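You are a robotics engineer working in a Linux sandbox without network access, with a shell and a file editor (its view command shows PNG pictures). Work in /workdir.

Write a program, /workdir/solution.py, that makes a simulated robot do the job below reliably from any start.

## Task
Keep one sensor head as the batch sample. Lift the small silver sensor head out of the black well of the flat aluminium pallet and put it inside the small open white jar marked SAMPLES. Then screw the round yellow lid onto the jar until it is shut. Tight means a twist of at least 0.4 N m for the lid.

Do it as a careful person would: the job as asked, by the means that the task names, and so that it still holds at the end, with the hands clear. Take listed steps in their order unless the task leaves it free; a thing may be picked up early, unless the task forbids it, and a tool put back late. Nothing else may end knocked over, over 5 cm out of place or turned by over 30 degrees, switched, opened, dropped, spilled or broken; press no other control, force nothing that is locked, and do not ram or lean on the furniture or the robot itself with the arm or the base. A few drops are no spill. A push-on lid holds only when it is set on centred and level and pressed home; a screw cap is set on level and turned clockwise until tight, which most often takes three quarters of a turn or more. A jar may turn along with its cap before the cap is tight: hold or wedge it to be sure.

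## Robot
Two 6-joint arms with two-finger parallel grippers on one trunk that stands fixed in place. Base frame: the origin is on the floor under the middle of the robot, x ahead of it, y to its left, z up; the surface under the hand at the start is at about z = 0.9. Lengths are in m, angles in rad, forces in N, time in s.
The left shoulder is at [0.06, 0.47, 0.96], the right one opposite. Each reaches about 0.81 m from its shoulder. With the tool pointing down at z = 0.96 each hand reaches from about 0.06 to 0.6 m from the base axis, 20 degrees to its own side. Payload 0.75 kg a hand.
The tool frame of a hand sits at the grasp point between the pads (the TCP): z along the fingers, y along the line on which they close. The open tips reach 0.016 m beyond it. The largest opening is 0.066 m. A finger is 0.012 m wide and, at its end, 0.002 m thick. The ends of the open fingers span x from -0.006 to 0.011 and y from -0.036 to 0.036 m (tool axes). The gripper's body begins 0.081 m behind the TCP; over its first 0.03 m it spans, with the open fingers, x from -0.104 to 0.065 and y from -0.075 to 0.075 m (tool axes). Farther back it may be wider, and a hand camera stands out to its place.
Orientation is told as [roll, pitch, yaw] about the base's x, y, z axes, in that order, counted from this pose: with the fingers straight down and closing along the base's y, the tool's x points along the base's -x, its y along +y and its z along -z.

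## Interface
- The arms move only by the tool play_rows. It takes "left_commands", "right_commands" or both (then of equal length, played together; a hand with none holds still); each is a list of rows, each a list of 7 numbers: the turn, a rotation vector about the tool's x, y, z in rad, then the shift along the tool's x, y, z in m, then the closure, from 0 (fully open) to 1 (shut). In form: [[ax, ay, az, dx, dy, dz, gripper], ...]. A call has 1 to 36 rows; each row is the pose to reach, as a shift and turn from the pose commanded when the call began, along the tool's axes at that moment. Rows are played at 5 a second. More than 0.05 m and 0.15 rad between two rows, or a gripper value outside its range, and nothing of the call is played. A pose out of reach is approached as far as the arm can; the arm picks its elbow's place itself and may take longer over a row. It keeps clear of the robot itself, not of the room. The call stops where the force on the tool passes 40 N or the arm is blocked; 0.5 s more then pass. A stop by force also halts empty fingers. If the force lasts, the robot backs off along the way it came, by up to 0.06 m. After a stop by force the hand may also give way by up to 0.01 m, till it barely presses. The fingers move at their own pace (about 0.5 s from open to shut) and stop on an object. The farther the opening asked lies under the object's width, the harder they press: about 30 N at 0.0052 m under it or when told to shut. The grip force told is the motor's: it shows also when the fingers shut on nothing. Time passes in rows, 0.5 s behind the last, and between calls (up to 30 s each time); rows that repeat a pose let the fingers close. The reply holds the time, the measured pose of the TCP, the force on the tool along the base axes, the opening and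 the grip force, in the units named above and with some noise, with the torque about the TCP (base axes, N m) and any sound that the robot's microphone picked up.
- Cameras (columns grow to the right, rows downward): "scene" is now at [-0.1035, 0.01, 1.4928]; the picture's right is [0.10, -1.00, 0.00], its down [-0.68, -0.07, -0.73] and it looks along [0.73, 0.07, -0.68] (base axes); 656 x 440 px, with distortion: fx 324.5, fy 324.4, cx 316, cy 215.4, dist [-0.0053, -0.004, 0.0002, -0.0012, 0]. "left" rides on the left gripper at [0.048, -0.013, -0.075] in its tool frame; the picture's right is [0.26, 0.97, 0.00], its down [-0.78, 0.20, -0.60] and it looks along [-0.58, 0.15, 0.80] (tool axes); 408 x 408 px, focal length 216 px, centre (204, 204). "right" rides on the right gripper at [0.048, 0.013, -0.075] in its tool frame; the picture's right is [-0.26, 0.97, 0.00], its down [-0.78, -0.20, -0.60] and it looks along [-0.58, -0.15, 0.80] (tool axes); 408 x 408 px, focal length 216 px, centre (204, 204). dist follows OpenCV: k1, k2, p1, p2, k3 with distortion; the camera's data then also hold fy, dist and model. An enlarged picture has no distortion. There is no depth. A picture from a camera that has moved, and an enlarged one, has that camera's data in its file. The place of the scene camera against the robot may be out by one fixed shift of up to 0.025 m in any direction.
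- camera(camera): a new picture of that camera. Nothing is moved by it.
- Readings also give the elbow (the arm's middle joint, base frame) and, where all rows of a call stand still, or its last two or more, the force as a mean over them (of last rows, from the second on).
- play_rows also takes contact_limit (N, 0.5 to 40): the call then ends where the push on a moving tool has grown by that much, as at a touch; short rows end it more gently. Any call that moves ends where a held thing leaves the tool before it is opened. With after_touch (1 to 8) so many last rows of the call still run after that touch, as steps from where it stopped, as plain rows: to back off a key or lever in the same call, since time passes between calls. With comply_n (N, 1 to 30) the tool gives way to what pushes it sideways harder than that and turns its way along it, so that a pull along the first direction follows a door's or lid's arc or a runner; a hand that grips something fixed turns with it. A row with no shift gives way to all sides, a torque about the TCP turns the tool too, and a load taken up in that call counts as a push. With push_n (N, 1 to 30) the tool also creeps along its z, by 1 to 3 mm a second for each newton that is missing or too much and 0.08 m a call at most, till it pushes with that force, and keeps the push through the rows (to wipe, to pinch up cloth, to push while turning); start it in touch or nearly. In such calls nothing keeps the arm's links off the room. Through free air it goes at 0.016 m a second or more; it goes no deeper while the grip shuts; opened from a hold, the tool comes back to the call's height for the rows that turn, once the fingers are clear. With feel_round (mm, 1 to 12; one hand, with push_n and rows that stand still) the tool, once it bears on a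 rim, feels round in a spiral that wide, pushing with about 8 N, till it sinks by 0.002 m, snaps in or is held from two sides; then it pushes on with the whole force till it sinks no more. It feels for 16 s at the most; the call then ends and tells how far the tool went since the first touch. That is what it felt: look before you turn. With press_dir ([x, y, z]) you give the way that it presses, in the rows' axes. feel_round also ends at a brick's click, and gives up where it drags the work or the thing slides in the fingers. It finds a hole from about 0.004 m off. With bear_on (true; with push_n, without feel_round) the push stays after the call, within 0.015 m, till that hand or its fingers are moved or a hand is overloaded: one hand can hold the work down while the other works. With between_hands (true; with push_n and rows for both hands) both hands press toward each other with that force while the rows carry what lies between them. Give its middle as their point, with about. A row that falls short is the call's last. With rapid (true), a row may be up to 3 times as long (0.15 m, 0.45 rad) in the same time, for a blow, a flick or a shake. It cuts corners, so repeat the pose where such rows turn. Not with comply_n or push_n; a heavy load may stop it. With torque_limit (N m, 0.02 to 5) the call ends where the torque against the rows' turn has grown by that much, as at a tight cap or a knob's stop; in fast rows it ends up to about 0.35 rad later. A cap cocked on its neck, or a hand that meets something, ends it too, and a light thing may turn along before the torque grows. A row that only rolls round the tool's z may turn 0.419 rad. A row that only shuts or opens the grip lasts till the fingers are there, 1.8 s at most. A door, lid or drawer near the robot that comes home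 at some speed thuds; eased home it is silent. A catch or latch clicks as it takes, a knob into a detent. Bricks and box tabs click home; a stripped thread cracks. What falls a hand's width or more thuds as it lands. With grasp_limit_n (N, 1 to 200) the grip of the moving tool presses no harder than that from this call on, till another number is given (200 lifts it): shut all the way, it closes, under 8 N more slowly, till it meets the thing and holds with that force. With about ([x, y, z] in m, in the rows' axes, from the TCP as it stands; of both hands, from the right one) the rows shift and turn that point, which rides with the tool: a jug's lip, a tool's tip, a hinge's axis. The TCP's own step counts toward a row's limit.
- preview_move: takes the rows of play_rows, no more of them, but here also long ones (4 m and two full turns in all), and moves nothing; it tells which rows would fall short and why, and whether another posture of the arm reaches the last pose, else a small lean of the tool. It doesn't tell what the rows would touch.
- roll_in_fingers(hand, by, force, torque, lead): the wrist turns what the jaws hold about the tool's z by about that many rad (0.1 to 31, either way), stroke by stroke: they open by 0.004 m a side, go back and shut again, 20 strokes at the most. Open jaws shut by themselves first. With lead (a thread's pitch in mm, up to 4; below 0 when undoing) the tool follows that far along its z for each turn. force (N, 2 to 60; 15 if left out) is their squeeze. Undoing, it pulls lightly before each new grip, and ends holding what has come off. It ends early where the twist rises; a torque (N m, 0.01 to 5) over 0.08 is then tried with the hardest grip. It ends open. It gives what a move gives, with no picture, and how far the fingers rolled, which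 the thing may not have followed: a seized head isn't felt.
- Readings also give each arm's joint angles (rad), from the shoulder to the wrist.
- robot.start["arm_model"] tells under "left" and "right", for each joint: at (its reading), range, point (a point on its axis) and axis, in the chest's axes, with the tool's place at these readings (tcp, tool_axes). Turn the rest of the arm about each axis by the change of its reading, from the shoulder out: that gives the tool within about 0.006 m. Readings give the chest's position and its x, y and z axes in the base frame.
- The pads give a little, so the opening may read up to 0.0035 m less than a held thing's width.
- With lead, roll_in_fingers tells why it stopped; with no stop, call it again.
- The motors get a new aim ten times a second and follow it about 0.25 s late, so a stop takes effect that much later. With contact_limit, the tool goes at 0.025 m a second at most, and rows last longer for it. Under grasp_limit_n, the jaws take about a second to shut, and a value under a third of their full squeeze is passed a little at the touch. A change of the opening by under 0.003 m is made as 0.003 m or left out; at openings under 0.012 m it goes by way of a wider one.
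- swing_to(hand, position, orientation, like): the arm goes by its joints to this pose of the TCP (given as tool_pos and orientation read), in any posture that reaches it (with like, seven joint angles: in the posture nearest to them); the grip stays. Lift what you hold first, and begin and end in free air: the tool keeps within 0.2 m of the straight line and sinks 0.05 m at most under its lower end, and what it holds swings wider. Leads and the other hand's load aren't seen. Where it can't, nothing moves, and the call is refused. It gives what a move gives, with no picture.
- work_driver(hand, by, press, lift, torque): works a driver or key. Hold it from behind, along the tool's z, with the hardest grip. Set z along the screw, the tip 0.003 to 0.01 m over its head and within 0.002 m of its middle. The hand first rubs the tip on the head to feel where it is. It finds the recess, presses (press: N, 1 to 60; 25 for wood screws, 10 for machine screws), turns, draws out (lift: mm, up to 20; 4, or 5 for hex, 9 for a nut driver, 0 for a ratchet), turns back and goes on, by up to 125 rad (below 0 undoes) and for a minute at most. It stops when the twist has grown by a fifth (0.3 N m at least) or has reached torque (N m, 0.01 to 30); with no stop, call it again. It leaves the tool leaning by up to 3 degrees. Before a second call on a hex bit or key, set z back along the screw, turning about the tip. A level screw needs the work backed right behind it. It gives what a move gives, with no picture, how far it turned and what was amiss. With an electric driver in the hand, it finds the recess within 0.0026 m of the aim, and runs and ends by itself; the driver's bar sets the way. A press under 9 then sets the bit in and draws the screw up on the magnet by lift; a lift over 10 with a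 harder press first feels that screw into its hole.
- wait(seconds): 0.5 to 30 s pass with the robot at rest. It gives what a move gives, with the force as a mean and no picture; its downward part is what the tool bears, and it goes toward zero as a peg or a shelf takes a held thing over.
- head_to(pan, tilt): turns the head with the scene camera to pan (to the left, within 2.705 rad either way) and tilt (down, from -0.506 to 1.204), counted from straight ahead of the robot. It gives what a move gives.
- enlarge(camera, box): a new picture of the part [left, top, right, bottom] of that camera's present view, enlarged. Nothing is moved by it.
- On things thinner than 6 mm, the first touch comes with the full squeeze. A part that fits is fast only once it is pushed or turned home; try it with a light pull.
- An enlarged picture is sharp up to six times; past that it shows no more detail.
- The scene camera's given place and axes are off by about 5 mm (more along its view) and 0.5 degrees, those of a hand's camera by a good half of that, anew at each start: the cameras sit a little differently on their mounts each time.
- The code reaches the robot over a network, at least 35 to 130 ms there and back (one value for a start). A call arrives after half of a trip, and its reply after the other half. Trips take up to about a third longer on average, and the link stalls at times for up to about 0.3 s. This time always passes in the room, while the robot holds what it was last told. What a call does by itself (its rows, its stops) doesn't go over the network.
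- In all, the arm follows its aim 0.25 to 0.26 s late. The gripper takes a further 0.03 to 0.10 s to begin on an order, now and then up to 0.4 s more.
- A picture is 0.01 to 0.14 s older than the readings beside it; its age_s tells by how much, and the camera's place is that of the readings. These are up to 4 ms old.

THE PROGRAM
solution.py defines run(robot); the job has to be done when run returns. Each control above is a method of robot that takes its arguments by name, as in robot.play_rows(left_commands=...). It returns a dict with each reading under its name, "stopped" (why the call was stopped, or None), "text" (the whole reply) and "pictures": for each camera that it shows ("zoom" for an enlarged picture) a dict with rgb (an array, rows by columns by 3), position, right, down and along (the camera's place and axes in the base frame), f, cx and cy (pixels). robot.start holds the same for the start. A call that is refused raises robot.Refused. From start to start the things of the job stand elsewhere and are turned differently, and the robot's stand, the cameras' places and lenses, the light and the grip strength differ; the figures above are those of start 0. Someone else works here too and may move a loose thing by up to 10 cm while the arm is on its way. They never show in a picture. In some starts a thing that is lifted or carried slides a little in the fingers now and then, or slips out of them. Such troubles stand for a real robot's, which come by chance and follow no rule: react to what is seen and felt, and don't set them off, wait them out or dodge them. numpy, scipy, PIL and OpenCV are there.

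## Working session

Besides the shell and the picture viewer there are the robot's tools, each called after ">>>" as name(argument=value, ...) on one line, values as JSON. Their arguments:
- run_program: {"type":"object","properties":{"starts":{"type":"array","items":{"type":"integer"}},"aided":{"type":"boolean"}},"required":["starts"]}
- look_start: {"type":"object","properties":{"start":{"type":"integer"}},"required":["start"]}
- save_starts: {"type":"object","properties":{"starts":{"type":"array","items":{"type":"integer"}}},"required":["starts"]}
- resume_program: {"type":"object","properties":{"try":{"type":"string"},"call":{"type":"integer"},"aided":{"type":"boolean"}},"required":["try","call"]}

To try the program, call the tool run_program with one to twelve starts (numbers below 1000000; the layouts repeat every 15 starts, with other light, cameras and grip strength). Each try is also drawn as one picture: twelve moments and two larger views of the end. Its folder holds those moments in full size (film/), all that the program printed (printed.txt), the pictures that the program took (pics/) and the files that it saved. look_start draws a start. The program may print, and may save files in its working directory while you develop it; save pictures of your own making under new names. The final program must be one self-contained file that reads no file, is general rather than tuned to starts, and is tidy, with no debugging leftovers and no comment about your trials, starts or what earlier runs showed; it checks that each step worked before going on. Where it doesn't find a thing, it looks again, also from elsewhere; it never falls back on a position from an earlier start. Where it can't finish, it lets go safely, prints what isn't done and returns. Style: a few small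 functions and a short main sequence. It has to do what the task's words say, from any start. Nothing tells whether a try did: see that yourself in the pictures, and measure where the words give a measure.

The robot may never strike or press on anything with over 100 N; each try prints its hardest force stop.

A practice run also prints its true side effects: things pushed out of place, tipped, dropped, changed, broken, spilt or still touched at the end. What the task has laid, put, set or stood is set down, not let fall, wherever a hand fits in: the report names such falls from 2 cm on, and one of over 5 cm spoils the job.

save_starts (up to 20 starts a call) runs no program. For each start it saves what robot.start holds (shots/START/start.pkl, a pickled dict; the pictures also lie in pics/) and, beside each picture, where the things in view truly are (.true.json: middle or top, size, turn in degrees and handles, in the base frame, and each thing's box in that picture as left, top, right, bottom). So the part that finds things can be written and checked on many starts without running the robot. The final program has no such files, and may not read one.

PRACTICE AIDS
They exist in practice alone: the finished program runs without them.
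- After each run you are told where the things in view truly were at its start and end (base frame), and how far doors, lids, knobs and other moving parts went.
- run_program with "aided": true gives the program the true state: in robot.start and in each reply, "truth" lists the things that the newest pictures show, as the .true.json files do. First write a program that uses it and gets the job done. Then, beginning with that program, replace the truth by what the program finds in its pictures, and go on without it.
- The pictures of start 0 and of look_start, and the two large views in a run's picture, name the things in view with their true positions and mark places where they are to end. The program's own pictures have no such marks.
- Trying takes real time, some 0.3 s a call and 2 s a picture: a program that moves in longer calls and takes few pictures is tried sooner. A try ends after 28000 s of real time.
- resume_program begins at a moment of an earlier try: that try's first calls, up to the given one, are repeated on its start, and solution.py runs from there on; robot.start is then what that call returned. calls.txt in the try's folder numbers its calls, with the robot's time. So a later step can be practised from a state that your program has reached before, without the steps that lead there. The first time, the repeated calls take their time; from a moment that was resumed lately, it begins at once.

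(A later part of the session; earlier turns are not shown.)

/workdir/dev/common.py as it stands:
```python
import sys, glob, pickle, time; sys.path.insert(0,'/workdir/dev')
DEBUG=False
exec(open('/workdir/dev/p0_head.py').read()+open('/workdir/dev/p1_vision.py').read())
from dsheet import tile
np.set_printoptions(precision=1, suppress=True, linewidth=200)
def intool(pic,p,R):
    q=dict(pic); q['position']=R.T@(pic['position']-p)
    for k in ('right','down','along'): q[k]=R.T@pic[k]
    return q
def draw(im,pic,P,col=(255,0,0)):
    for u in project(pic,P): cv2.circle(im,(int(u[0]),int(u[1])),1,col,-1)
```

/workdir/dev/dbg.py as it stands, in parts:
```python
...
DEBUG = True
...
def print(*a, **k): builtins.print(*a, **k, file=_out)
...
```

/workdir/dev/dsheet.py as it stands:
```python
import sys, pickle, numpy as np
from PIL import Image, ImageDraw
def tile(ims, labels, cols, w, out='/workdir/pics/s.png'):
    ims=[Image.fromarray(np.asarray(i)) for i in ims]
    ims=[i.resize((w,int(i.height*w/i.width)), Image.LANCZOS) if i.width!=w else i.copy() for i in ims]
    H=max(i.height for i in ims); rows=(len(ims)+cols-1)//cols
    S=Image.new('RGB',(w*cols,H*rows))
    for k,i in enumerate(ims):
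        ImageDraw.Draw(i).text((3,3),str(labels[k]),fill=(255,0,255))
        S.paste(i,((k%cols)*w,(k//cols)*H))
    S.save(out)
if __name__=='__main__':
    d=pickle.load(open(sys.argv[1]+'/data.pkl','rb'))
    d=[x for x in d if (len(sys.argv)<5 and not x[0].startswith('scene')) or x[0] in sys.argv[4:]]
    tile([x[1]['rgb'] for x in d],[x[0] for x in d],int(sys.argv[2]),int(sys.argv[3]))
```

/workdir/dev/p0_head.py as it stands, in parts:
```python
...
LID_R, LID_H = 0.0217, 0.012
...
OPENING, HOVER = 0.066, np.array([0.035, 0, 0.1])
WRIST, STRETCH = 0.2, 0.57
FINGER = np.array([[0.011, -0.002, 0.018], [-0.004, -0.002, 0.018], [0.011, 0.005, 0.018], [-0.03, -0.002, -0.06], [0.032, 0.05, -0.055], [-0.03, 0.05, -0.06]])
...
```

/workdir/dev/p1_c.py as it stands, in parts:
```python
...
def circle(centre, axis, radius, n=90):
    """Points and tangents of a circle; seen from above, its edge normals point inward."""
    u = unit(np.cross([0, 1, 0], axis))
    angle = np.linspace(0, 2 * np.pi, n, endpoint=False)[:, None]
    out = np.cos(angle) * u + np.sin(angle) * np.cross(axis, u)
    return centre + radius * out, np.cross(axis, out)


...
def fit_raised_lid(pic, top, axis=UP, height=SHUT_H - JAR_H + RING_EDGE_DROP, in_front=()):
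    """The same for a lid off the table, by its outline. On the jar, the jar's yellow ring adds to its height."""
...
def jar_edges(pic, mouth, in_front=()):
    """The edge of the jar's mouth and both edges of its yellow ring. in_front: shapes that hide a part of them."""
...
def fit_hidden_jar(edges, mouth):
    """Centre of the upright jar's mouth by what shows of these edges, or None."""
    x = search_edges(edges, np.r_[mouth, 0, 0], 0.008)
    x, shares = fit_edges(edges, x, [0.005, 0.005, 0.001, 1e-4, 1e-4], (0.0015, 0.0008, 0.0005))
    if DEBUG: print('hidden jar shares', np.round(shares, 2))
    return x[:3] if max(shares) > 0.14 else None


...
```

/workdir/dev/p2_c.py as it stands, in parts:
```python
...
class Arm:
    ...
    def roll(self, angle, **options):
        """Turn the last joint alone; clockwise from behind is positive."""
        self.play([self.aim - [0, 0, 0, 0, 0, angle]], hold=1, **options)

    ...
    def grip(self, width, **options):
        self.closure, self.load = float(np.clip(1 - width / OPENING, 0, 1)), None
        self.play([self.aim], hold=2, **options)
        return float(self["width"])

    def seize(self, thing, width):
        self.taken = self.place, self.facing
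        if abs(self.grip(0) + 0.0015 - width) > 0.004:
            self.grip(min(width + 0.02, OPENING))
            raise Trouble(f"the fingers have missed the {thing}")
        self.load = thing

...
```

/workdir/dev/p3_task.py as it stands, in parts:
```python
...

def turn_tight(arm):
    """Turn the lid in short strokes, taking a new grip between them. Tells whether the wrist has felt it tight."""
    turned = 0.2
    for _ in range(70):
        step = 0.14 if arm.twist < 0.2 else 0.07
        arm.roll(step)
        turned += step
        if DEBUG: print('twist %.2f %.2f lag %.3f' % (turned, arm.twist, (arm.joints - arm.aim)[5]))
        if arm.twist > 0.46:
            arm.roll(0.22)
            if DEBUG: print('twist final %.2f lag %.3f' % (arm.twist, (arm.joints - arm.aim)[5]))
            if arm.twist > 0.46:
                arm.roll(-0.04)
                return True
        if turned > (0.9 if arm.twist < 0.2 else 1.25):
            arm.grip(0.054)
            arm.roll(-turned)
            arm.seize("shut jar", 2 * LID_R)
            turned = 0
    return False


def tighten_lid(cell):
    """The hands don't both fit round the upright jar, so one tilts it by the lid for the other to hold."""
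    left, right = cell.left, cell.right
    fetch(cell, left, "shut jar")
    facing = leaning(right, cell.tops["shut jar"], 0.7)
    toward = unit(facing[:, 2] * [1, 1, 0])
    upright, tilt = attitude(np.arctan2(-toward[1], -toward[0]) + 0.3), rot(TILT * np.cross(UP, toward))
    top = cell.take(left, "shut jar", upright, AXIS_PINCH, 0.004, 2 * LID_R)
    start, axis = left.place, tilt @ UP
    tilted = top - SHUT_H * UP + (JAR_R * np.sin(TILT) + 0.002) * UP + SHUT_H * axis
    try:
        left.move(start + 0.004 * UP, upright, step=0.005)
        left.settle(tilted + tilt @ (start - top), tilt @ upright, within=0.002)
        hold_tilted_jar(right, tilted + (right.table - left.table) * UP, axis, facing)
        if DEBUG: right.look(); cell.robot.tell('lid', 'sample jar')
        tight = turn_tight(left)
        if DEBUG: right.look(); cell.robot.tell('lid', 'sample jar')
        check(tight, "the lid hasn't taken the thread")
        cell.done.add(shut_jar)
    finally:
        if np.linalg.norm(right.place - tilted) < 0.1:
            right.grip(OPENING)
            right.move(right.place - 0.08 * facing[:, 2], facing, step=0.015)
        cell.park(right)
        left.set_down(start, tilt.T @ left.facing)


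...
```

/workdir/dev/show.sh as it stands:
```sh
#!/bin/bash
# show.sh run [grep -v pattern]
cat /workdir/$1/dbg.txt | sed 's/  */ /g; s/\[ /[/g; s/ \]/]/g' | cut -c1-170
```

```bash
cd /workdir; for s in 46 51 47 42; do grep '^twist' runs/027_start$s/dbg.txt | awk '{printf "%s/%s/%s ", $2,$3,$5}' | tail -c 520; echo; done; dev/show.sh runs/027_start47 | sed -n '/== shut_jar/,/== tighten/p' | grep -E '^(held|off|sunk|TROUBLE| TRUE lid| TRUE sample| nd)' | sed "s/, 'yaw'.*'tilt'/ tilt/; s/, 'foot.*//" | cut -c1-100 | head -90
```

```text
0.34/0.14/0.013 0.48/0.17/0.016 0.62/0.02/0.002 0.76/0.19/0.008 0.90/0.20/0.011 0.14/0.15/0.005 0.28/0.17/0.012 0.42/0.08/0.006 0.56/0.17/0.006 0.70/0.03/0.005 0.84/0.16/0.009 0.98/0.12/0.007 0.14/0.08/0.013 0.28/0.08/0.004 0.42/0.13/0.006 0.56/0.15/0.011 0.70/0.10/0.011 0.84/0.07/0.006 0.98/0.15/0.005 0.14/0.05/0.008 0.28/0.03/0.006 0.42/0.11/0.007 0.56/0.04/0.002 0.70/0.06/0.004 0.84/0.10/0.004 0.98/0.26/0.020 1.05/0.14/0.014 0.14/0.49/0.028 final/0.58/0.044 
0.34/0.09/0.006 0.48/-0.01/0.006 0.62/0.13/0.012 0.76/0.13/0.010 0.90/0.12/0.006 0.14/0.04/0.011 0.28/0.08/0.013 0.42/0.07/0.008 0.56/0.16/0.010 0.70/0.09/0.011 0.84/0.05/0.008 0.98/0.10/0.009 0.14/0.06/0.004 0.28/0.08/0.004 0.42/0.12/0.009 0.56/0.05/0.008 0.70/0.09/0.003 0.84/0.12/0.004 0.98/0.15/0.011 0.14/0.12/0.007 0.28/0.03/0.006 0.42/0.05/0.004 0.56/0.00/0.008 0.70/0.02/0.006 0.84/0.02/-0.001 0.98/0.10/0.005 0.34/0.32/0.024 0.41/0.44/0.028 0.48/0.60/0.042 final/0.56/0.041 
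0.34/-0.01/0.002 0.48/0.00/0.001 0.62/-0.01/0.002 0.76/0.02/0.002 0.90/0.08/0.002 0.14/0.02/0.001 0.28/0.17/0.011 0.42/0.03/0.001 0.56/0.09/0.014 0.70/0.01/-0.000 0.84/0.05/0.012 0.98/-0.01/0.000 0.14/0.02/-0.000 0.28/0.02/0.002 0.42/0.03/-0.000 0.56/0.01/0.002 0.70/0.02/-0.001 0.84/0.03/-0.003 0.98/0.07/-0.000 0.14/0.06/0.000 0.28/0.06/0.005 0.42/0.02/0.002 0.56/0.14/0.009 0.70/0.36/0.029 0.77/0.59/0.046 final/0.34/0.017 0.84/0.68/0.041 final/0.82/0.047 
0.34/0.03/0.010 0.48/0.11/0.006 0.62/0.07/0.007 0.76/0.15/0.013 0.90/0.16/0.006 0.14/0.18/0.010 0.28/0.12/0.011 0.42/-0.00/0.007 0.56/0.20/0.009 0.70/0.05/0.007 0.84/0.16/0.012 0.98/0.05/0.006 0.14/0.16/0.004 0.28/0.05/0.009 0.42/0.09/0.008 0.56/-0.01/0.001 0.70/0.10/0.012 0.84/0.18/0.010 0.98/0.17/0.012 0.14/0.20/0.013 0.21/0.20/0.016 0.28/0.39/0.026 0.35/0.46/0.030 final/0.83/0.053 
 nd err [-0.3 0.9 -1.9] step [14. 0. -10.] lead [3 -4 -2 0 -5 3] q5 1.45 Fz 3.4
 nd err [-0.2 0.3 -3.3] step [-0. -7. -0.] lead [1 -8 -2 -3 2 -1] q5 1.31 Fz 3.0
 nd err [-0.3 0.9 -0.7] step [-7. 0. 0.] lead [1 -41 -3 -1 0 -2] q5 1.30 Fz -4.1
held [0.001 -0.0005 0.0069] [-0.0405 -0.0263 -0.9988]
 nd err [0.7 -2.4 0.8] step [7. -0. 14.] lead [2 -2 -13 2 10 0] q5 1.45 Fz 0.0
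 nd err [-1.7 -0.6 0.1] step [0. -0. 12.] lead [1 -5 -12 0 5 -1] q5 1.46 Fz -2.9
 nd err [-0. 1.1 0.1] step [0. -9. -0.] lead [1 -5 -12 2 4 -1] q5 1.47 Fz -3.1
 nd err [-0. 0.3 -0.3] step [-0. 0. -5.] lead [1 -7 -10 0 -7 -1] q5 1.47 Fz -2.3
off [-0.0014 0.0004 0.0125] [0.0013 0.0003 -0.0009]
 nd err [-0.2 -1.5 -0.8] step [5. -4. -5.] lead [0 -4 -9 -2 -3 -2] q5 1.48 Fz 0.6
 nd err [-0.5 0.4 -1.6] step [3. -5. 6.] lead [1 -8 -5 -2 -2 0] q5 1.47 Fz -4.2
 nd err [0.4 -0.6 -0.1] step [0. -0. -3.] lead [0 -8 -6 0 -3 -2] q5 1.48 Fz 2.7
 nd err [0.1 0.2 -1.6] step [5. -0. 4.] lead [0 -6 -5 3 3 -2] q5 1.47 Fz 1.0
off [0.0001 0.0007 0.0024] [-0.0001 -0.0001 0.0005]
 nd err [0.5 -0.3 -1.6] step [-0. 3. -3.] lead [0 -8 -6 1 -2 -2] q5 1.48 Fz 0.0
 nd err [-0. -0.2 0.5] step [-4. 0. 2.] lead [0 -35 -6 0 5 -2] q5 1.47 Fz -0.4
off [0.0002 -0.0004 0.0041] [-0.0002 0.0001 -0.0012]
 nd err [-0.3 0.8 0.4] step [6. -0. 3.] lead [1 2 -9 1 6 -1] q5 1.47 Fz 1.3
 nd err [-0.3 0.2 2.3] step [7. 0. -4.] lead [0 1 -6 1 -8 -3] q5 1.47 Fz 1.0
 nd err [1. -1.6 4.1] step [11. -0. -0.] lead [0 8 -5 1 2 -3] q5 1.48 Fz 4.5
 nd err [0.5 -0.4 6.8] step [16. -0. 10.] lead [0 11 0 1 2 -3] q5 1.47 Fz 6.5
 nd err [0.7 -0. 8.] step [22. 0. 4.] lead [2 18 -1 0 9 -2] q5 1.48 Fz 11.2
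sunk 0.0001
 TRUE lid {'centre': [0.322, 0.133, 0.953] tilt: 3
 TRUE sample jar {'centre': [0.322, 0.132, 0.925] tilt: 2
off [0.0004 0.0001 0.0119] [0.0002 -0.0003 0.0009]
TROUBLE: the lid doesn't go onto the neck
 TRUE lid {'centre': [0.322, 0.132, 0.966] tilt: 3
 TRUE sample jar {'centre': [0.321, 0.133, 0.924] tilt: 0
held [0.0006 -0.0004 0.0069] [-0.1289 -0.017 -0.9915]
 nd err [-0.4 -0.5 -0.5] step [5. -0. -0.] lead [1 -4 -3 1 2 0] q5 1.30 Fz 4.1
 nd err [-0.2 -0.4 0.3] step [4. -3. -0.] lead [1 -2 -3 -4 3 0] q5 1.30 Fz 4.2
 nd err [-0.1 -0.3 2.5] step [6. -0. -0.] lead [-1 1 0 1 -2 -1] q5 1.30 Fz 3.3
TROUBLE: the lid has slid in the fingers
 TRUE lid {'centre': [0.41, 0.2, 0.906] tilt: 0
 TRUE sample jar {'centre': [0.321, 0.133, 0.924] tilt: 0
 nd err [0.1 -0.1 1.3] step [0. 6. 0.] lead [0 -7 1 4 -3 -3] q5 1.36 Fz 4.6
 nd err [0.5 -0.8 2.] step [0. -11. 0.] lead [-1 -5 -5 -4 1 0] q5 1.47 Fz 5.0
held [0.0009 -0.0006 0.0059] [-0.0317 -0.0267 -0.9991]
 nd err [-0.9 -0.4 0.5] step [0. -0. 9.] lead [2 -8 -10 1 1 1] q5 1.45 Fz -4.9
 nd err [-0.1 0.3 0.5] step [0. -5. -0.] lead [1 -7 -11 0 2 -1] q5 1.47 Fz -0.7
off [-0.0013 0.0002 0.0136] [0.001 0.0003 -0.0011]
 nd err [-0.5 -0.8 0.9] step [5. -5. -4.] lead [2 -3 -11 -7 0 2] q5 1.47 Fz -1.0
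 nd err [0.3 -1.4 1.7] step [8. -4. 0.] lead [3 -2 -9 -5 3 2] q5 1.46 Fz 1.8
 nd err [0.4 -1.2 0.6] step [10. -3. 7.] lead [1 -4 -8 1 6 0] q5 1.46 Fz -2.4
 nd err [-0. -0.5 0.1] step [7. -0. 6.] lead [2 -5 -9 0 4 1] q5 1.46 Fz -0.4
 nd err [-0. -0.6 0.] step [0. -2. 2.] lead [1 -5 -8 -2 3 1] q5 1.46 Fz -1.3
 nd err [-0. -0.6 -0.1] step [0. -2. 2.] lead [1 -5 -9 -4 6 1] q5 1.46 Fz 0.3
 nd err [0.5 0.3 -0.1] step [-0. -2. 2.] lead [1 -5 -9 0 6 1] q5 1.46 Fz 0.4
 nd err [-0. -0.1 -0.1] step [-0. 3. 0.] lead [0 -7 -7 4 3 -1] q5 1.47 Fz -2.0
off [-0.0002 0.0004 0.0036] [0.0001 -0.0001 0.0009]
 nd err [-1. 0.1 0.6] step [5. 0. -0.] lead [0 -3 -7 -1 3 0] q5 1.47 Fz -1.0
 nd err [-0.2 -0.8 1.3] step [7. -4. -3.] lead [0 -5 -3 -4 -4 0] q5 1.47 Fz 1.4
 nd err [0.5 -1. 3.5] step [9. -3. 0.] lead [-1 4 -4 -1 0 -1] q5 1.47 Fz 4.0
 nd err [0.1 -0.5 5.9] step [14. -0. 6.] lead [-1 7 -1 -1 4 -2] q5 1.46 Fz 3.3
 nd err [0.7 -0.9 8.1] step [20. -0. 0.] lead [-1 12 2 1 3 -2] q5 1.47 Fz 9.1
sunk 0.0001
 TRUE lid {'centre': [0.321, 0.132, 0.954] tilt: 2
 TRUE sample jar {'centre': [0.322, 0.132, 0.924] tilt: 2
 nd err [-0.3 0. 0.4] step [-8. -0. -0.] lead [-1 -38 -16 0 8 0] q5 1.51 Fz -6.3
off [0.0001 -0.0007 0.0149] [0.0002 -0. -0.0007]
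TROUBLE: the lid doesn't go onto the neck
 TRUE lid {'centre': [0.321, 0.132, 0.969] tilt: 1
 TRUE sample jar {'centre': [0.321, 0.133, 0.924] tilt: 0
 nd err [-0.1 1.4 -1.4] step [-0. -16. 9.] lead [-1 -6 0 -5 3 0] q5 1.47 Fz 1.8
held [0.0008 -0.0007 0.006] [-0.0414 -0.0283 -0.9987]
 nd err [-0.1 -0.8 1.2] step [0. 0. 9.] lead [2 -10 -5 0 -1 1] q5 1.46 Fz -4.7
off [-0.0018 -0.0014 0.0145] [0.0014 0.0004 -0.0013]
 nd err [0.2 -0.8 0.8] step [6. -11. 0.] lead [1 -5 -4 -4 0 -2] q5 1.47 Fz 3.9
 nd err [0.6 -0.5 1.1] step [8. -0. 4.] lead [1 -2 -5 -2 4 -2] q5 1.47 Fz 3.3
 nd err [0.6 -0.4 -0.3] step [9. 0. 4.] lead [1 -6 -6 -1 3 -1] q5 1.47 Fz -0.1
 nd err [0.6 -0.6 1.7] step [5. 0. 4.] lead [1 -2 -6 -2 3 0] q5 1.47 Fz 5.4
 nd err [0.4 -0.6 -0.3] step [0. 0. 4.] lead [1 -2 -6 -2 3 -1] q5 1.47 Fz 4.5
 nd err [-0.2 0.4 -2.9] step [-0. -0. 4.] lead [1 -9 -5 -2 -1 0] q5 1.47 Fz -2.6
 nd err [0.2 -0.1 -3.1] step [-7. 0. -3.] lead [1 -31 -7 -1 0 -1] q5 1.48 Fz -0.1
 nd err [0.3 -0.4 -2.9] step [-7. 0. 0.] lead [0 -39 -5 -1 -1 -1] q5 1.47 Fz -2.7
off [0.0004 0.0002 0.003] [-0.0002 -0. 0.0003]
 nd err [0.3 -0.4 0.6] step [5. 0. 0.] lead [-1 -4 -5 0 1 -3] q5 1.47 Fz 0.7
 nd err [0.4 -0.3 1.5] step [7. 0. 3.] lead [-1 -2 -5 0 2 -3] q5 1.47 Fz 5.4
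 nd err [0.4 -0.2 3.6] step [9. 0. 0.] lead [0 2 -4 -1 0 -2] q5 1.47 Fz 2.4
 nd err [0.4 -0.2 5.8] step [14. 0. 0.] lead [0 8 -4 -1 0 -2] q5 1.47 Fz 8.7
 nd err [0.5 -0.6 6.7] step [19. 0. 0.] lead [-1 7 0 -1 -4 -2] q5 1.47 Fz 6.4
 nd err [0.5 -0.7 7.3] step [21. 0. 4.] lead [-1 11 1 0 2 -3] q5 1.48 Fz 11.3
 nd err [0.5 -0.8 9.5] step [23. 0. 5.] lead [-2 17 1 0 3 -3] q5 1.48 Fz 14.0
sunk 0.0035
 TRUE lid {'centre': [0.322, 0.131, 0.95] tilt: 8
 TRUE sample jar {'centre': [0.321, 0.132, 0.924] tilt: 1
off [0.0013 -0.0012 0.011] [0.0002 0. 0.0001]
TROUBLE: the lid doesn't go onto the neck
 TRUE lid {'centre': [0.323, 0.131, 0.966] tilt: 7
```

```bash
cd /workdir; cat dev/rel.py; cat > dev/an24.py <<'E'
import sys,glob,re,pickle,numpy as np
for run in sorted(sum([glob.glob('/workdir/runs/%s_*'%a) for a in sys.argv[1:]],[])):
    t=open(run+'/dbg.txt').read()
    if 'twist final' not in t: continue
    i=t.rindex('twist final'); 
    pre=t[:i]; j=pre.rindex('TRUE sample jar'); post=t[i:]
    y0=float(re.search(r"'yaw': (\S+),",pre[j:]).group(1)); y1=float(re.search(r"TRUE sample jar.*?'yaw': (\S+),",post).group(1))
    tw=[float(x) for x in re.findall(r'twist \d\S+ (\S+) lag',t)]
    L=pickle.load(open(run+'/log.pkl','rb'))
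    best=max((l[2] for l in L if 'left_moment' in l[2] and l[2].get('right_grasp_force',0)>10 and l[2]['left_grasp_force']>10),key=lambda r:np.linalg.norm(r['left_moment']))
    print(run[-11:],'jar turned %.0f'%((y1-y0+180)%360-180),'free %.2f'%np.median(tw[:-3]),tw[-3:],re.findall(r'twist final (\S+) lag (\S+)',t),'grips',best['left_grasp_force'],best['right_grasp_force'],'w',best['left_width'],best['right_width'],'Mr',best['right_moment'],'Fl',best['left_force'])
E
python dev/an24.py 024 027
```

```text
import sys,glob,re,ast
for d in sorted(glob.glob(f'/workdir/runs/{sys.argv[1]}_*')):
    L=open(d+'/dbg.txt').read().split('\n'); out=[]; lid=None; prev=None; total=0
    for i,l in enumerate(L):
        if l.startswith('sunk'): prev=None; total=0; out.append(l[:11])
        m=re.match(r'\s+TRUE (lid|sample jar) (\{.*\})',l)
        if m:
            t=ast.literal_eval(m.group(2))
            if m.group(1)=='lid': lid=t
            elif lid and lid['centre'][2]>0.93:
                rel=lid['yaw']-t['yaw']
                if prev is not None: total+=(prev-rel+30)%360-30
                prev=rel
                out.append(f"{total:.0f}deg d({1000*(lid['centre'][0]-t['centre'][0]):.0f},{1000*(lid['centre'][1]-t['centre'][1]):.0f}) z{1000*lid['centre'][2]-900:.0f} t{lid['tilt']}"); lid=None
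    print(d.split('_')[-1],' | '.join(out))
024_start33 jar turned -2 free 0.14 [0.16, 0.44, 0.47] [('0.88', '0.055')] grips 32.7 31.4 w 0.0426 0.049 Mr [-0.26, -0.57, -0.39] Fl [5.3, -3.4, 1.7]
024_start36 jar turned -3 free 0.11 [0.17, 0.4, 0.53] [('0.66', '0.043')] grips 29.1 28.6 w 0.0428 0.0505 Mr [-0.13, -0.03, -0.27] Fl [-5.7, 8.3, 0.2]
024_start37 jar turned -4 free 0.09 [0.33, 0.41, 0.53] [('0.76', '0.053')] grips 27.9 26.1 w 0.0426 0.0491 Mr [-0.25, -0.27, -0.47] Fl [-3.6, 2.0, 1.4]
024_start38 jar turned -6 free 0.07 [0.22, 0.33, 0.49] [('0.67', '0.052')] grips 30.1 27.7 w 0.0426 0.049 Mr [-0.27, -0.36, -0.26] Fl [-1.7, 0.6, -0.9]
024_start39 jar turned 0 free 0.10 [0.27, 0.36, 0.58] [('0.79', '0.054')] grips 33.2 32.0 w 0.0423 0.0498 Mr [-0.17, -0.21, -0.43] Fl [-4.8, 4.4, -0.1]
024_start40 jar turned 0 free 0.12 [0.19, 0.41, 0.54] [('0.67', '0.045')] grips 33.2 32.8 w 0.0426 0.0491 Mr [-0.14, -0.32, -0.16] Fl [7.5, -5.6, 0.2]
024_start41 jar turned -1 free 0.02 [0.4, 0.41, 0.59] [('0.76', '0.052')] grips 25.2 24.8 w 0.0428 0.0493 Mr [-0.16, -0.29, -0.21] Fl [8.0, -6.6, 2.3]
027_start42 jar turned -1 free 0.11 [0.2, 0.39, 0.46] [('0.83', '0.053')] grips 33.0 32.3 w 0.0428 0.0508 Mr [-0.26, -0.27, -0.32] Fl [-3.5, 2.2, 0.6]
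027_start43 jar turned -2 free 0.12 [0.25, 0.36, 0.47] [('0.80', '0.052')] grips 33.2 32.2 w 0.0425 0.0492 Mr [-0.34, -0.44, -0.35] Fl [-2.9, -0.1, 0.1]
027_start44 jar turned -11 free 0.11 [0.4, 0.42, 0.56] [('0.70', '0.043')] grips 29.5 29.0 w 0.0423 0.0508 Mr [-0.29, -0.28, -0.17] Fl [7.9, -5.4, -0.2]
027_start45 jar turned -2 free 0.13 [0.09, 0.34, 0.52] [('0.60', '0.049')] grips 24.0 23.5 w 0.0425 0.0499 Mr [-0.17, -0.15, -0.42] Fl [-7.0, 2.4, -0.8]
027_start46 jar turned -9 free 0.11 [0.26, 0.14, 0.49] [('0.58', '0.044')] grips 28.7 24.7 w 0.0423 0.0493 Mr [-0.24, -0.3, -0.34] Fl [2.4, -4.0, 0.8]
027_start47 jar turned -17 free 0.02 [0.36, 0.59, 0.68] [('0.34', '0.017'), ('0.82', '0.047')] grips 32.9 28.2 w 0.0427 0.0493 Mr [-0.25, -0.27, -0.4] Fl [1.4, -3.0, 2.6]
027_start48 jar turned -1 free 0.13 [0.27, 0.29, 0.55] [('0.77', '0.052')] grips 32.8 31.8 w 0.0426 0.0498 Mr [-0.16, -0.18, -0.51] Fl [0.0, -1.3, 0.2]
027_start49 jar turned -2 free 0.08 [0.27, 0.43, 0.5] [('0.66', '0.049')] grips 33.8 33.2 w 0.0421 0.0507 Mr [-0.26, -0.15, -0.33] Fl [0.0, -0.6, 1.4]
027_start50 jar turned -8 free 0.11 [0.3, 0.45, 0.59] [('0.64', '0.038')] grips 28.7 25.7 w 0.0423 0.0493 Mr [-0.04, -0.25, -0.31] Fl [-0.9, 0.0, -0.4]
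027_start51 jar turned -10 free 0.08 [0.32, 0.44, 0.6] [('0.56', '0.041')] grips 25.0 21.3 w 0.0426 0.0492 Mr [-0.16, -0.17, -0.32] Fl [3.2, -2.8, 7.6]
```

```bash
cd /workdir; cat > dev/an25.py <<'E'
import sys,glob,re,pickle,numpy as np
sys.path.insert(0,'/workdir/dev')
from common import *
ims=[];lab=[]
for run in sys.argv[1:]:
    L=pickle.load(open('/workdir/runs/'+run+'/log.pkl','rb'))
    c=[l[2] for l in L if l[0]=='camera' and l[1]['camera']=='right' and 0.045<l[2].get('right_width',0)<0.052] 
    if not c:
        idx=[i for i,l in enumerate(L) if l[0]=='camera' and l[1]['camera']=='right']
        c=[L[i][2] for i in idx if 0.045<[l[2]['right_width'] for l in L[:i] if 'right_width' in l[2]][-1]<0.052]
    for r in c[-2:]:
        ims.append(r['pictures']['right']['rgb'][40:340,50:350]); lab.append(run)
tile(ims,lab,4,380)
E
python dev/an25.py 027_start51 027_start46 027_start47 024_start41 027_start42 027_start49
```

```text
(no output)
```

View /workdir/pics/s.png

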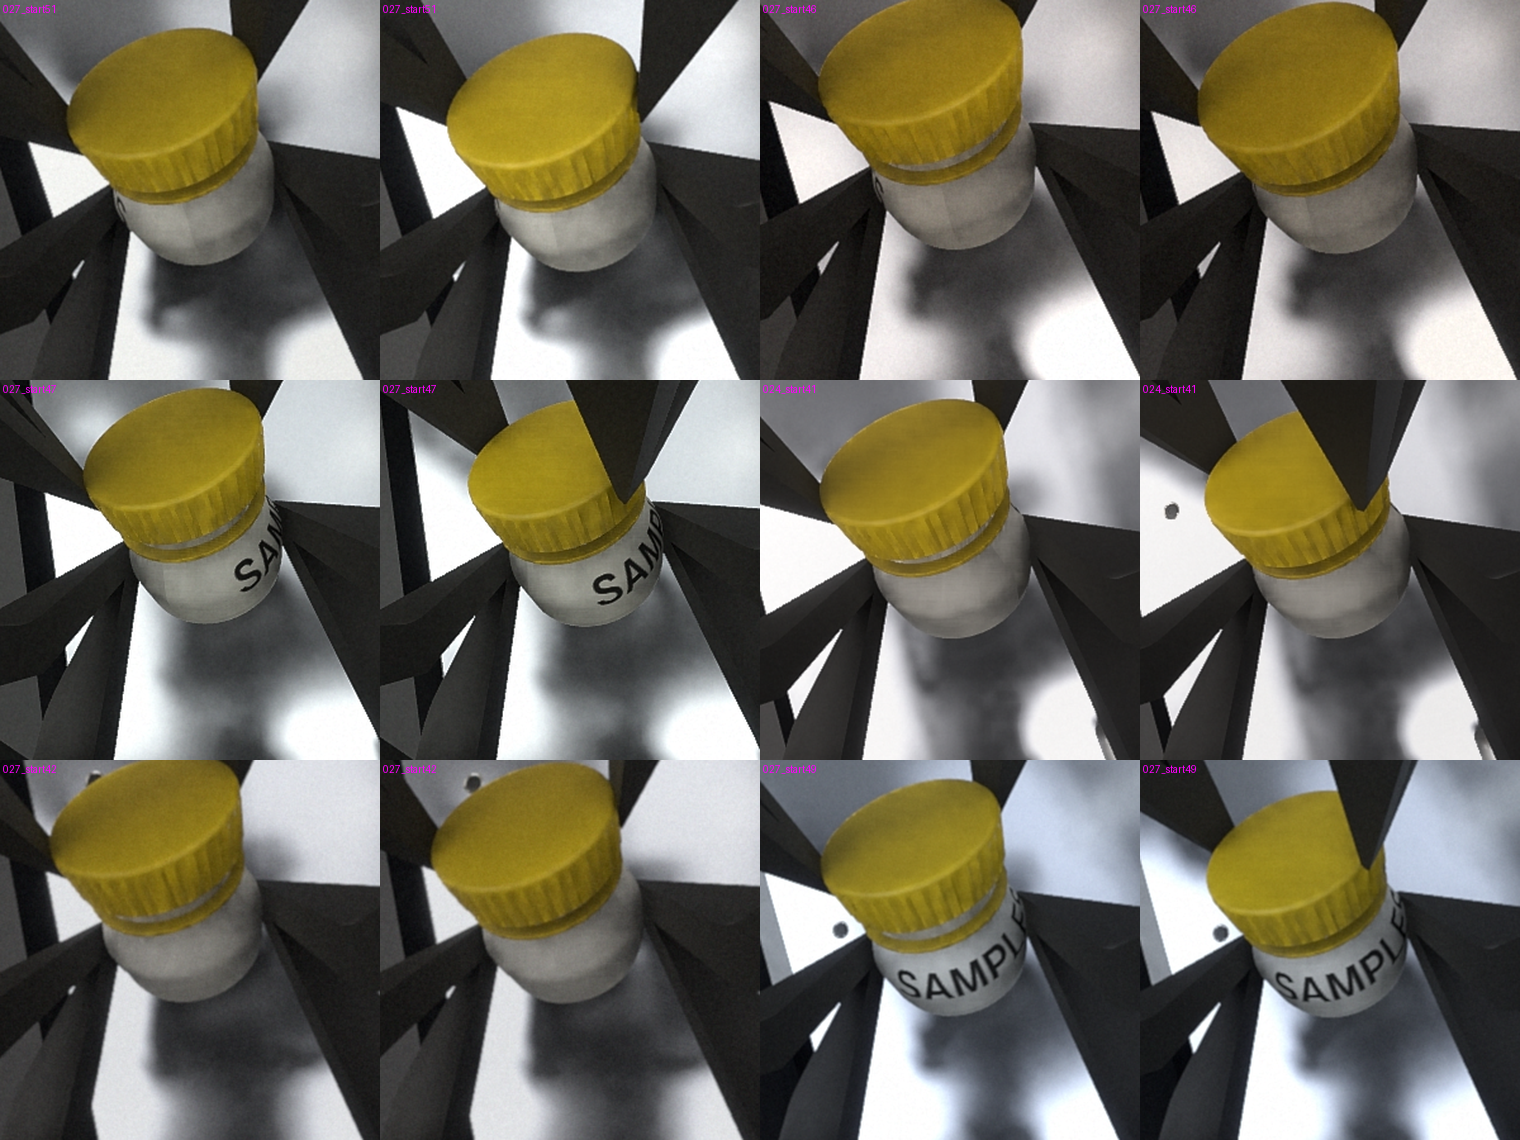

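```bash
cd /workdir; python - <<'E'
import pickle
for run in ('027_start46','027_start51','027_start47','024_start41','027_start44'):
    L=pickle.load(open('runs/'+run+'/log.pkl','rb'))
    r=[l[2] for l in L if l[0]=='play_rows' and 0.045<l[2]['right_width']<0.052 and 0.04<l[2]['left_width']<0.045]
    print(run,' '.join(f"{x['right_grasp_force']:.0f}/{1000*x['right_width']:.1f}/{x['left_grasp_force']:.0f}" for x in r[:3]+r[-7:]))
E
```

```text
027_start46 29/50.8/29 29/50.8/29 30/50.8/28 28/50.4/29 28/50.4/29 28/50.0/28 27/50.0/29 26/49.3/29 25/49.3/29 24/49.3/29
027_start51 24/50.8/25 25/50.8/25 25/50.8/25 25/50.8/25 25/50.8/25 25/50.8/25 25/50.8/25 25/50.8/25 21/49.2/25 21/49.2/25
027_start47 33/50.8/34 33/50.8/34 33/50.8/33 33/50.8/32 33/50.8/33 33/50.8/33 29/49.7/33 28/49.3/33 28/49.3/33 28/49.3/33
024_start41 25/49.3/25 25/49.3/25 25/49.3/25 25/49.3/25 25/49.3/25 25/49.3/25 25/49.3/25 25/49.3/25 25/49.3/25 25/49.3/25
027_start44 29/50.8/29 28/50.8/29 29/50.8/29 29/50.8/29 29/50.8/29 30/50.8/29 29/50.8/30 29/50.8/29 25/49.5/30 25/49.4/29
```

```bash
cd /workdir; python - <<'E'
s=open('dev/p3_task.py').read()
a=s.index('def turn_tight('); b=s.index('def tighten_lid(')
s=s[:a]+'''def turn_tight(arm):
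    """Turn the lid in short strokes, taking a new grip between them. Tells whether the wrist has felt it tight."""
    turned, firm = 0.2, 0
    for _ in range(80):
        step = 0.14 if arm.twist < 0.2 else 0.07
        arm.roll(step)
        turned, firm = turned + step, firm + (arm.twist > FIRM_TWIST)
        if DEBUG: print('twist %.2f %.2f lag %.3f' % (turned, arm.twist, (arm.joints - arm.aim)[5]))
        if firm > (1 if arm.twist > FULL_TWIST else 7):
            if DEBUG: print('twist final %.2f lag %.3f' % (arm.twist, (arm.joints - arm.aim)[5]))
            arm.roll(-0.05)
            return True
        if turned > (0.9 if arm.twist < 0.2 else 1.4):
            arm.grip(0.054)
            arm.roll(-turned)
            arm.seize("shut jar", 2 * LID_R)
            turned = 0
    return False


'''+s[b:]
open('dev/p3_task.py','w').write(s)
s=open('dev/p0_head.py').read()
s=s.replace('WRIST, STRETCH','FIRM_TWIST, FULL_TWIST = 0.52, 0.74\nWRIST, STRETCH')
open('dev/p0_head.py','w').write(s)
E
cat > dev/an26.py <<'E'
import sys,glob,re,ast,numpy as np
np.set_printoptions(precision=1,suppress=True,linewidth=200)
V=lambda s:np.array([float(x) for x in s.split()])
for run in sorted(sum([glob.glob('/workdir/runs/%s_*'%a) for a in sys.argv[1:]],[])):
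    L=open(run+'/dbg.txt').read().split('\n'); nd=[]; k=0
    for i,l in enumerate(L):
        if l.startswith('held ['): foot,ax=[V(x) for x in re.findall(r'\[(.*?)\]',l)]; n=0
        if l.startswith('off'): off=V(re.findall(r'\[(.*?)\]',l)[0]); nd=[]; n+=1
        if l.startswith('   nd'): nd.append(V(re.findall(r'\[(.*?)\]',l)[0]))
        if l.startswith('sunk'):
            a,b=[ast.literal_eval(x[x.index('{'):]) for x in L[i+1:i+3]]
            # first nudge that stays behind
            c=next((e for e in nd if e[2]>2),nd[-1])
            print(run[-11:],l[5:],'tilt',a['tilt'],b['tilt'],'d',1000*(np.array(a['centre'])-b['centre'])[:2],'z',round(1000*a['centre'][2]-900),'| ax',100*ax[:2],'looks',n,'off',1000*off,'at touch',c[:2],'end',nd[-1][:2])
E
python dev/an26.py 022 023 024 026 027 | sed 's/  */ /g; s/\[ /[/g'
```

```text
022_start19 0.0042 tilt 1 1 d [0. 0.] z 49 | ax [2.2 -0.6] looks 2 off [0.4 0.2 16.1] at touch [0.9 -1.3] end [0.8 -0.8]
022_start31 0.0045 tilt 4 4 d [1. -2.] z 49 | ax [0.3 -0.3] looks 5 off [0.4 -0.9 13.5] at touch [0.3 0. ] end [0.6 -1.2]Traceback (most recent call last):
  File "/workdir/dev/an26.py", line 8, in <module>
    if l.startswith('off'): off=V(re.findall(r'\[(.*?)\]',l)[0]); nd=[]; n+=1
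                                  ~~~~~~~~~~~~~~~~~~~~~~~~~~^^^
IndexError: list index out of range
```

```bash
cd /workdir; sed -i "s/if l.startswith('off'):/if l.startswith('off ['):/" dev/an26.py; python dev/an26.py 023 024 026 027 | sed 's/  */ /g; s/\[ /[/g'
```

```text
023_start17 0.0040 tilt 3 3 d [0. -1.] z 49 | ax [1.8 -1.8] looks 3 off [0.4 0. 4.9] at touch [0.3 -0.3] end [0.7 -0.4]
023_start19 0.0066 tilt 4 4 d [1. -1.] z 49 | ax [3. -0.4] looks 3 off [-0.1 0.3 8.1] at touch [-0.8 0.6] end [0.6 -1.1]
023_start30 0.0060 tilt 1 1 d [0. 0.] z 49 | ax [-1.3 0.5] looks 2 off [-0. 0.1 5.3] at touch [0.5 -0.5] end [0.4 -0.4]
023_start35 0.0055 tilt 1 1 d [1. 0.] z 49 | ax [-3.5 -1.6] looks 3 off [0.3 0.5 4.6] at touch [0.1 0.2] end [0.3 0.9]
024_start33 0.0064 tilt 2 2 d [1. -1.] z 49 | ax [-0.8 -0.8] looks 3 off [-0.3 0.2 5.6] at touch [0.1 0.4] end [0.3 0.3]
024_start36 0.0054 tilt 2 2 d [1. -1.] z 49 | ax [-1.3 -0.1] looks 2 off [-0.2 -0.3 3.7] at touch [0.1 -0.2] end [0.3 -0.4]
024_start37 0.0052 tilt 2 2 d [1. -1.] z 49 | ax [-2.3 -0.9] looks 5 off [0.2 -0.2 2.2] at touch [-0.4 0.8] end [-0. -0.3]
024_start38 0.0055 tilt 2 2 d [0. -1.] z 49 | ax [-0.9 -0.6] looks 2 off [0.1 0.5 4.7] at touch [0.3 0.4] end [0.5 0.2]
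024_start39 0.0019 tilt 2 2 d [0. -1.] z 53 | ax [-1.1 -1.7] looks 2 off [-0.4 -0.1 5.3] at touch [-1.4 0.1] end [-0.5 -0. ]
024_start39 0.0053 tilt 4 4 d [1. -2.] z 49 | ax [2.8 -1.9] looks 2 off [-0.3 0.2 6.4] at touch [0.3 -0.1] end [-0.2 1. ]
024_start40 -0.0005 tilt 2 2 d [-1. 0.] z 54 | ax [-1.1 -1.1] looks 2 off [0. -0.1 3.6] at touch [-0.3 -0.4] end [0. -0.5]
024_start40 0.0056 tilt 2 2 d [0. -1.] z 49 | ax [-1.8 -0.7] looks 2 off [0.3 -0.1 6.3] at touch [2. -1.3] end [-0.6 0.3]
024_start41 0.0063 tilt 2 2 d [0. -1.] z 49 | ax [-0.8 1.2] looks 2 off [-0.4 0.4 5.4] at touch [0.2 -0.5] end [0.4 -0.8]
026_start32 0.0043 tilt 3 3 d [1. -1.] z 49 | ax [-2. -2.] looks 2 off [-0. 0.1 4.1] at touch [0.2 0.1] end [0.7 -0.4]
027_start42 0.0060 tilt 3 3 d [1. -1.] z 49 | ax [-3.1 -1.3] looks 3 off [0.2 0.2 7.7] at touch [1.1 -1.4] end [-0.2 -0.3]
027_start43 0.0056 tilt 2 2 d [0. -1.] z 49 | ax [-0.6 1.9] looks 5 off [0.1 -0.2 4.7] at touch [0.8 -0.2] end [0.4 -1.4]
027_start44 0.0060 tilt 2 2 d [1. -1.] z 49 | ax [-2.1 -0.7] looks 2 off [-0.5 0.2 4.2] at touch [-0. 0.4] end [0.1 0.1]
027_start45 0.0056 tilt 2 2 d [0. 0.] z 49 | ax [-1.9 0.7] looks 2 off [0.1 -0. 4.1] at touch [0.4 -0. ] end [0.7 -0.2]
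027_start46 0.0052 tilt 3 3 d [0. -1.] z 49 | ax [0.1 0.5] looks 2 off [0. -0.2 3.9] at touch [0.3 -0.4] end [0.6 -0.2]
027_start47 0.0001 tilt 3 2 d [0. 1.] z 53 | ax [-4. -2.6] looks 3 off [0.2 -0.4 4.1] at touch [-0.3 0.2] end [0.7 -0. ]
027_start47 0.0001 tilt 2 2 d [-1. 0.] z 54 | ax [-3.2 -2.7] looks 2 off [-0.2 0.4 3.6] at touch [0.5 -1. ] end [0.7 -0.9]
027_start47 0.0035 tilt 8 1 d [1. -1.] z 50 | ax [-4.1 -2.8] looks 2 off [0.4 0.2 3. ] at touch [0.4 -0.2] end [0.5 -0.8]
027_start47 0.0041 tilt 6 6 d [1. -3.] z 50 | ax [5.8 -3.8] looks 2 off [-0.1 0.1 2.8] at touch [0. 0.2] end [0.8 -0.6]
027_start48 0.0055 tilt 3 3 d [1. -1.] z 49 | ax [-1.6 -0.6] looks 5 off [0.1 -0.9 2.6] at touch [-0.2 -0.1] end [0.2 -0.4]
027_start49 0.0054 tilt 4 4 d [1. -1.] z 49 | ax [1.3 0.1] looks 5 off [-1.4 1.8 0.7] at touch [0.3 -0.2] end [0.2 -0.2]
027_start50 0.0054 tilt 7 1 d [0. -1.] z 50 | ax [-2.5 -1. ] looks 2 off [0. 0.3 5.7] at touch [0.9 -1.1] end [0.2 -0.9]
027_start50 0.0045 tilt 8 2 d [0. -1.] z 50 | ax [6.8 -1.8] looks 4 off [-0.5 -0.1 5.8] at touch [-0.3 -0.1] end [-0.6 0.7]
027_start50 0.0046 tilt 7 1 d [0. -1.] z 50 | ax [5.8 -1.9] looks 4 off [-0.1 -0.1 6.3] at touch [-0.9 0.1] end [-0.7 -0. ]
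027_start50 0.0040 tilt 4 4 d [1. -2.] z 49 | ax [5. -2.] looks 3 off [-0. -0.5 2.7] at touch [-0. -0.6] end [-0.1 0.7]
027_start51 0.0045 tilt 3 3 d [1. -1.] z 49 | ax [-2.3 -1.7] looks 5 off [0.1 -0.2 4.1] at touch [-0.1 0.3] end [0.5 -0.1]
```

```bash
cd /workdir; cat > dev/an18.py <<'E'
import sys,pickle,re; sys.path.insert(0,'/workdir/dev')
from common import *
np.set_printoptions(precision=2)
ALL=[]
for run in sorted(sum([glob.glob('runs/%s_*'%a) for a in sys.argv[1:]],[])):
    d=pickle.load(open(run+'/data.pkl','rb'))
    z=[(i,x) for i,x in enumerate(d) if x[0]=='zoom' and x[2]['arm']=='left' and 0.04<x[2]['width']<0.046 and x[2]['facing'][2,2]<-0.99]
    mouth=None; out=[]
    for i,x in z:
        e=x[2]; rel=(e['near']-e['place'])@e['facing']
        shapes=[e['place']+((FINGER+[0,e['width']/2,0])*[1,s,1])@e['facing'].T for s in (-1,1)]
        if np.allclose(rel,[0,0,0.007],atol=1e-6):
            f=fit_raised_lid(x[1],e['near'],-e['facing'][:,2],LID_H,shapes); 
            if f: foot=(f[0]-LID_H*f[1]-e['place'])@e['facing']
            mouth=True
        elif abs(rel[0])<0.01 and mouth is not None:
            rims=[circle(e['place'] + e['facing'] @ (foot - [0, 0, up]), e['facing'][:, 2], LID_R + 0.0015)[0] for up in (0, LID_H)]
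            f=fit_hidden_jar(jar_edges(x[1],e['near'],shapes+[np.vstack(rims)])[1:],e['near'])
            T=e['truth']
            if f is None or T['sample jar']['tilt']>0: continue
            tr=np.array(T['lid']['centre'])-T['sample jar']['centre']-[0,0,0.030]
            out.append(1000*(tr-(e['place']+e['facing']@foot-f))@e['facing'])
    if out: print(run[5:],len(out),np.mean(out,0)); ALL.append(np.mean(out,0))
print('true - estimate, tool frame', np.mean(ALL,0), np.std(ALL,0))
E
python dev/an18.py 019 020 022 023 024 026 027
```

```text
019_start16 2 [-1.08 -0.09  0.37]
019_start24 2 [ 0.29 -0.03 -0.28]
019_start3 2 [0.07 0.2  0.05]
019_start6 10 [ 0.46 -0.47 -0.77]
020_start17 2 [0.04 0.29 0.03]
020_start19 9 [ 0.31 -0.46 -1.07]
020_start24 2 [ 0.43 -0.48 -0.2 ]
020_start6 2 [ 0.33 -0.41 -1.05]
022_start19 2 [ 0.42 -0.54  1.45]
022_start31 5 [-0.31 -0.22 -0.54]
022_start34 2 [ 0.38  0.26 -0.48]
022_start35 5 [-0.35 -0.32  0.06]
023_start17 3 [-0.16  0.49 -0.39]
023_start19 3 [ 0.66  0.41 -1.15]
023_start30 2 [ 0.01  0.24 -0.82]
023_start35 3 [-0.01  0.36 -0.1 ]
024_start33 3 [-0.07  0.16 -0.75]
024_start36 2 [ 0.64 -0.12 -0.42]
024_start37 5 [-0.32  0.24 -0.05]
024_start38 2 [ 0.13 -0.03 -0.32]
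024_start39 5 [ 0.27 -0.05 -1.26]
024_start40 5 [ 0.43 -0.06 -0.61]
024_start41 2 [ 0.09 -0.18 -0.95]
026_start32 2 [ 0.51  0.14 -0.5 ]
027_start42 3 [-0.12  0.26 -0.72]
027_start43 5 [-0.4   0.19 -0.81]
027_start44 2 [-0.1   0.22 -0.68]
027_start45 2 [ 0.62 -0.39 -0.07]
027_start46 2 [-0.28 -0.16 -0.03]
027_start47 12 [ 0.64 -0.1  -0.17]
027_start48 5 [ 0.22  0.15 -1.09]
027_start49 5 [ 0.8  -0.26 -0.38]
027_start50 16 [ 0.3  -0.19 -0.62]
027_start51 5 [ 0.03 -1.03 -0.17]
true - estimate, tool frame [ 0.14 -0.06 -0.43] [0.39 0.33 0.52]
```

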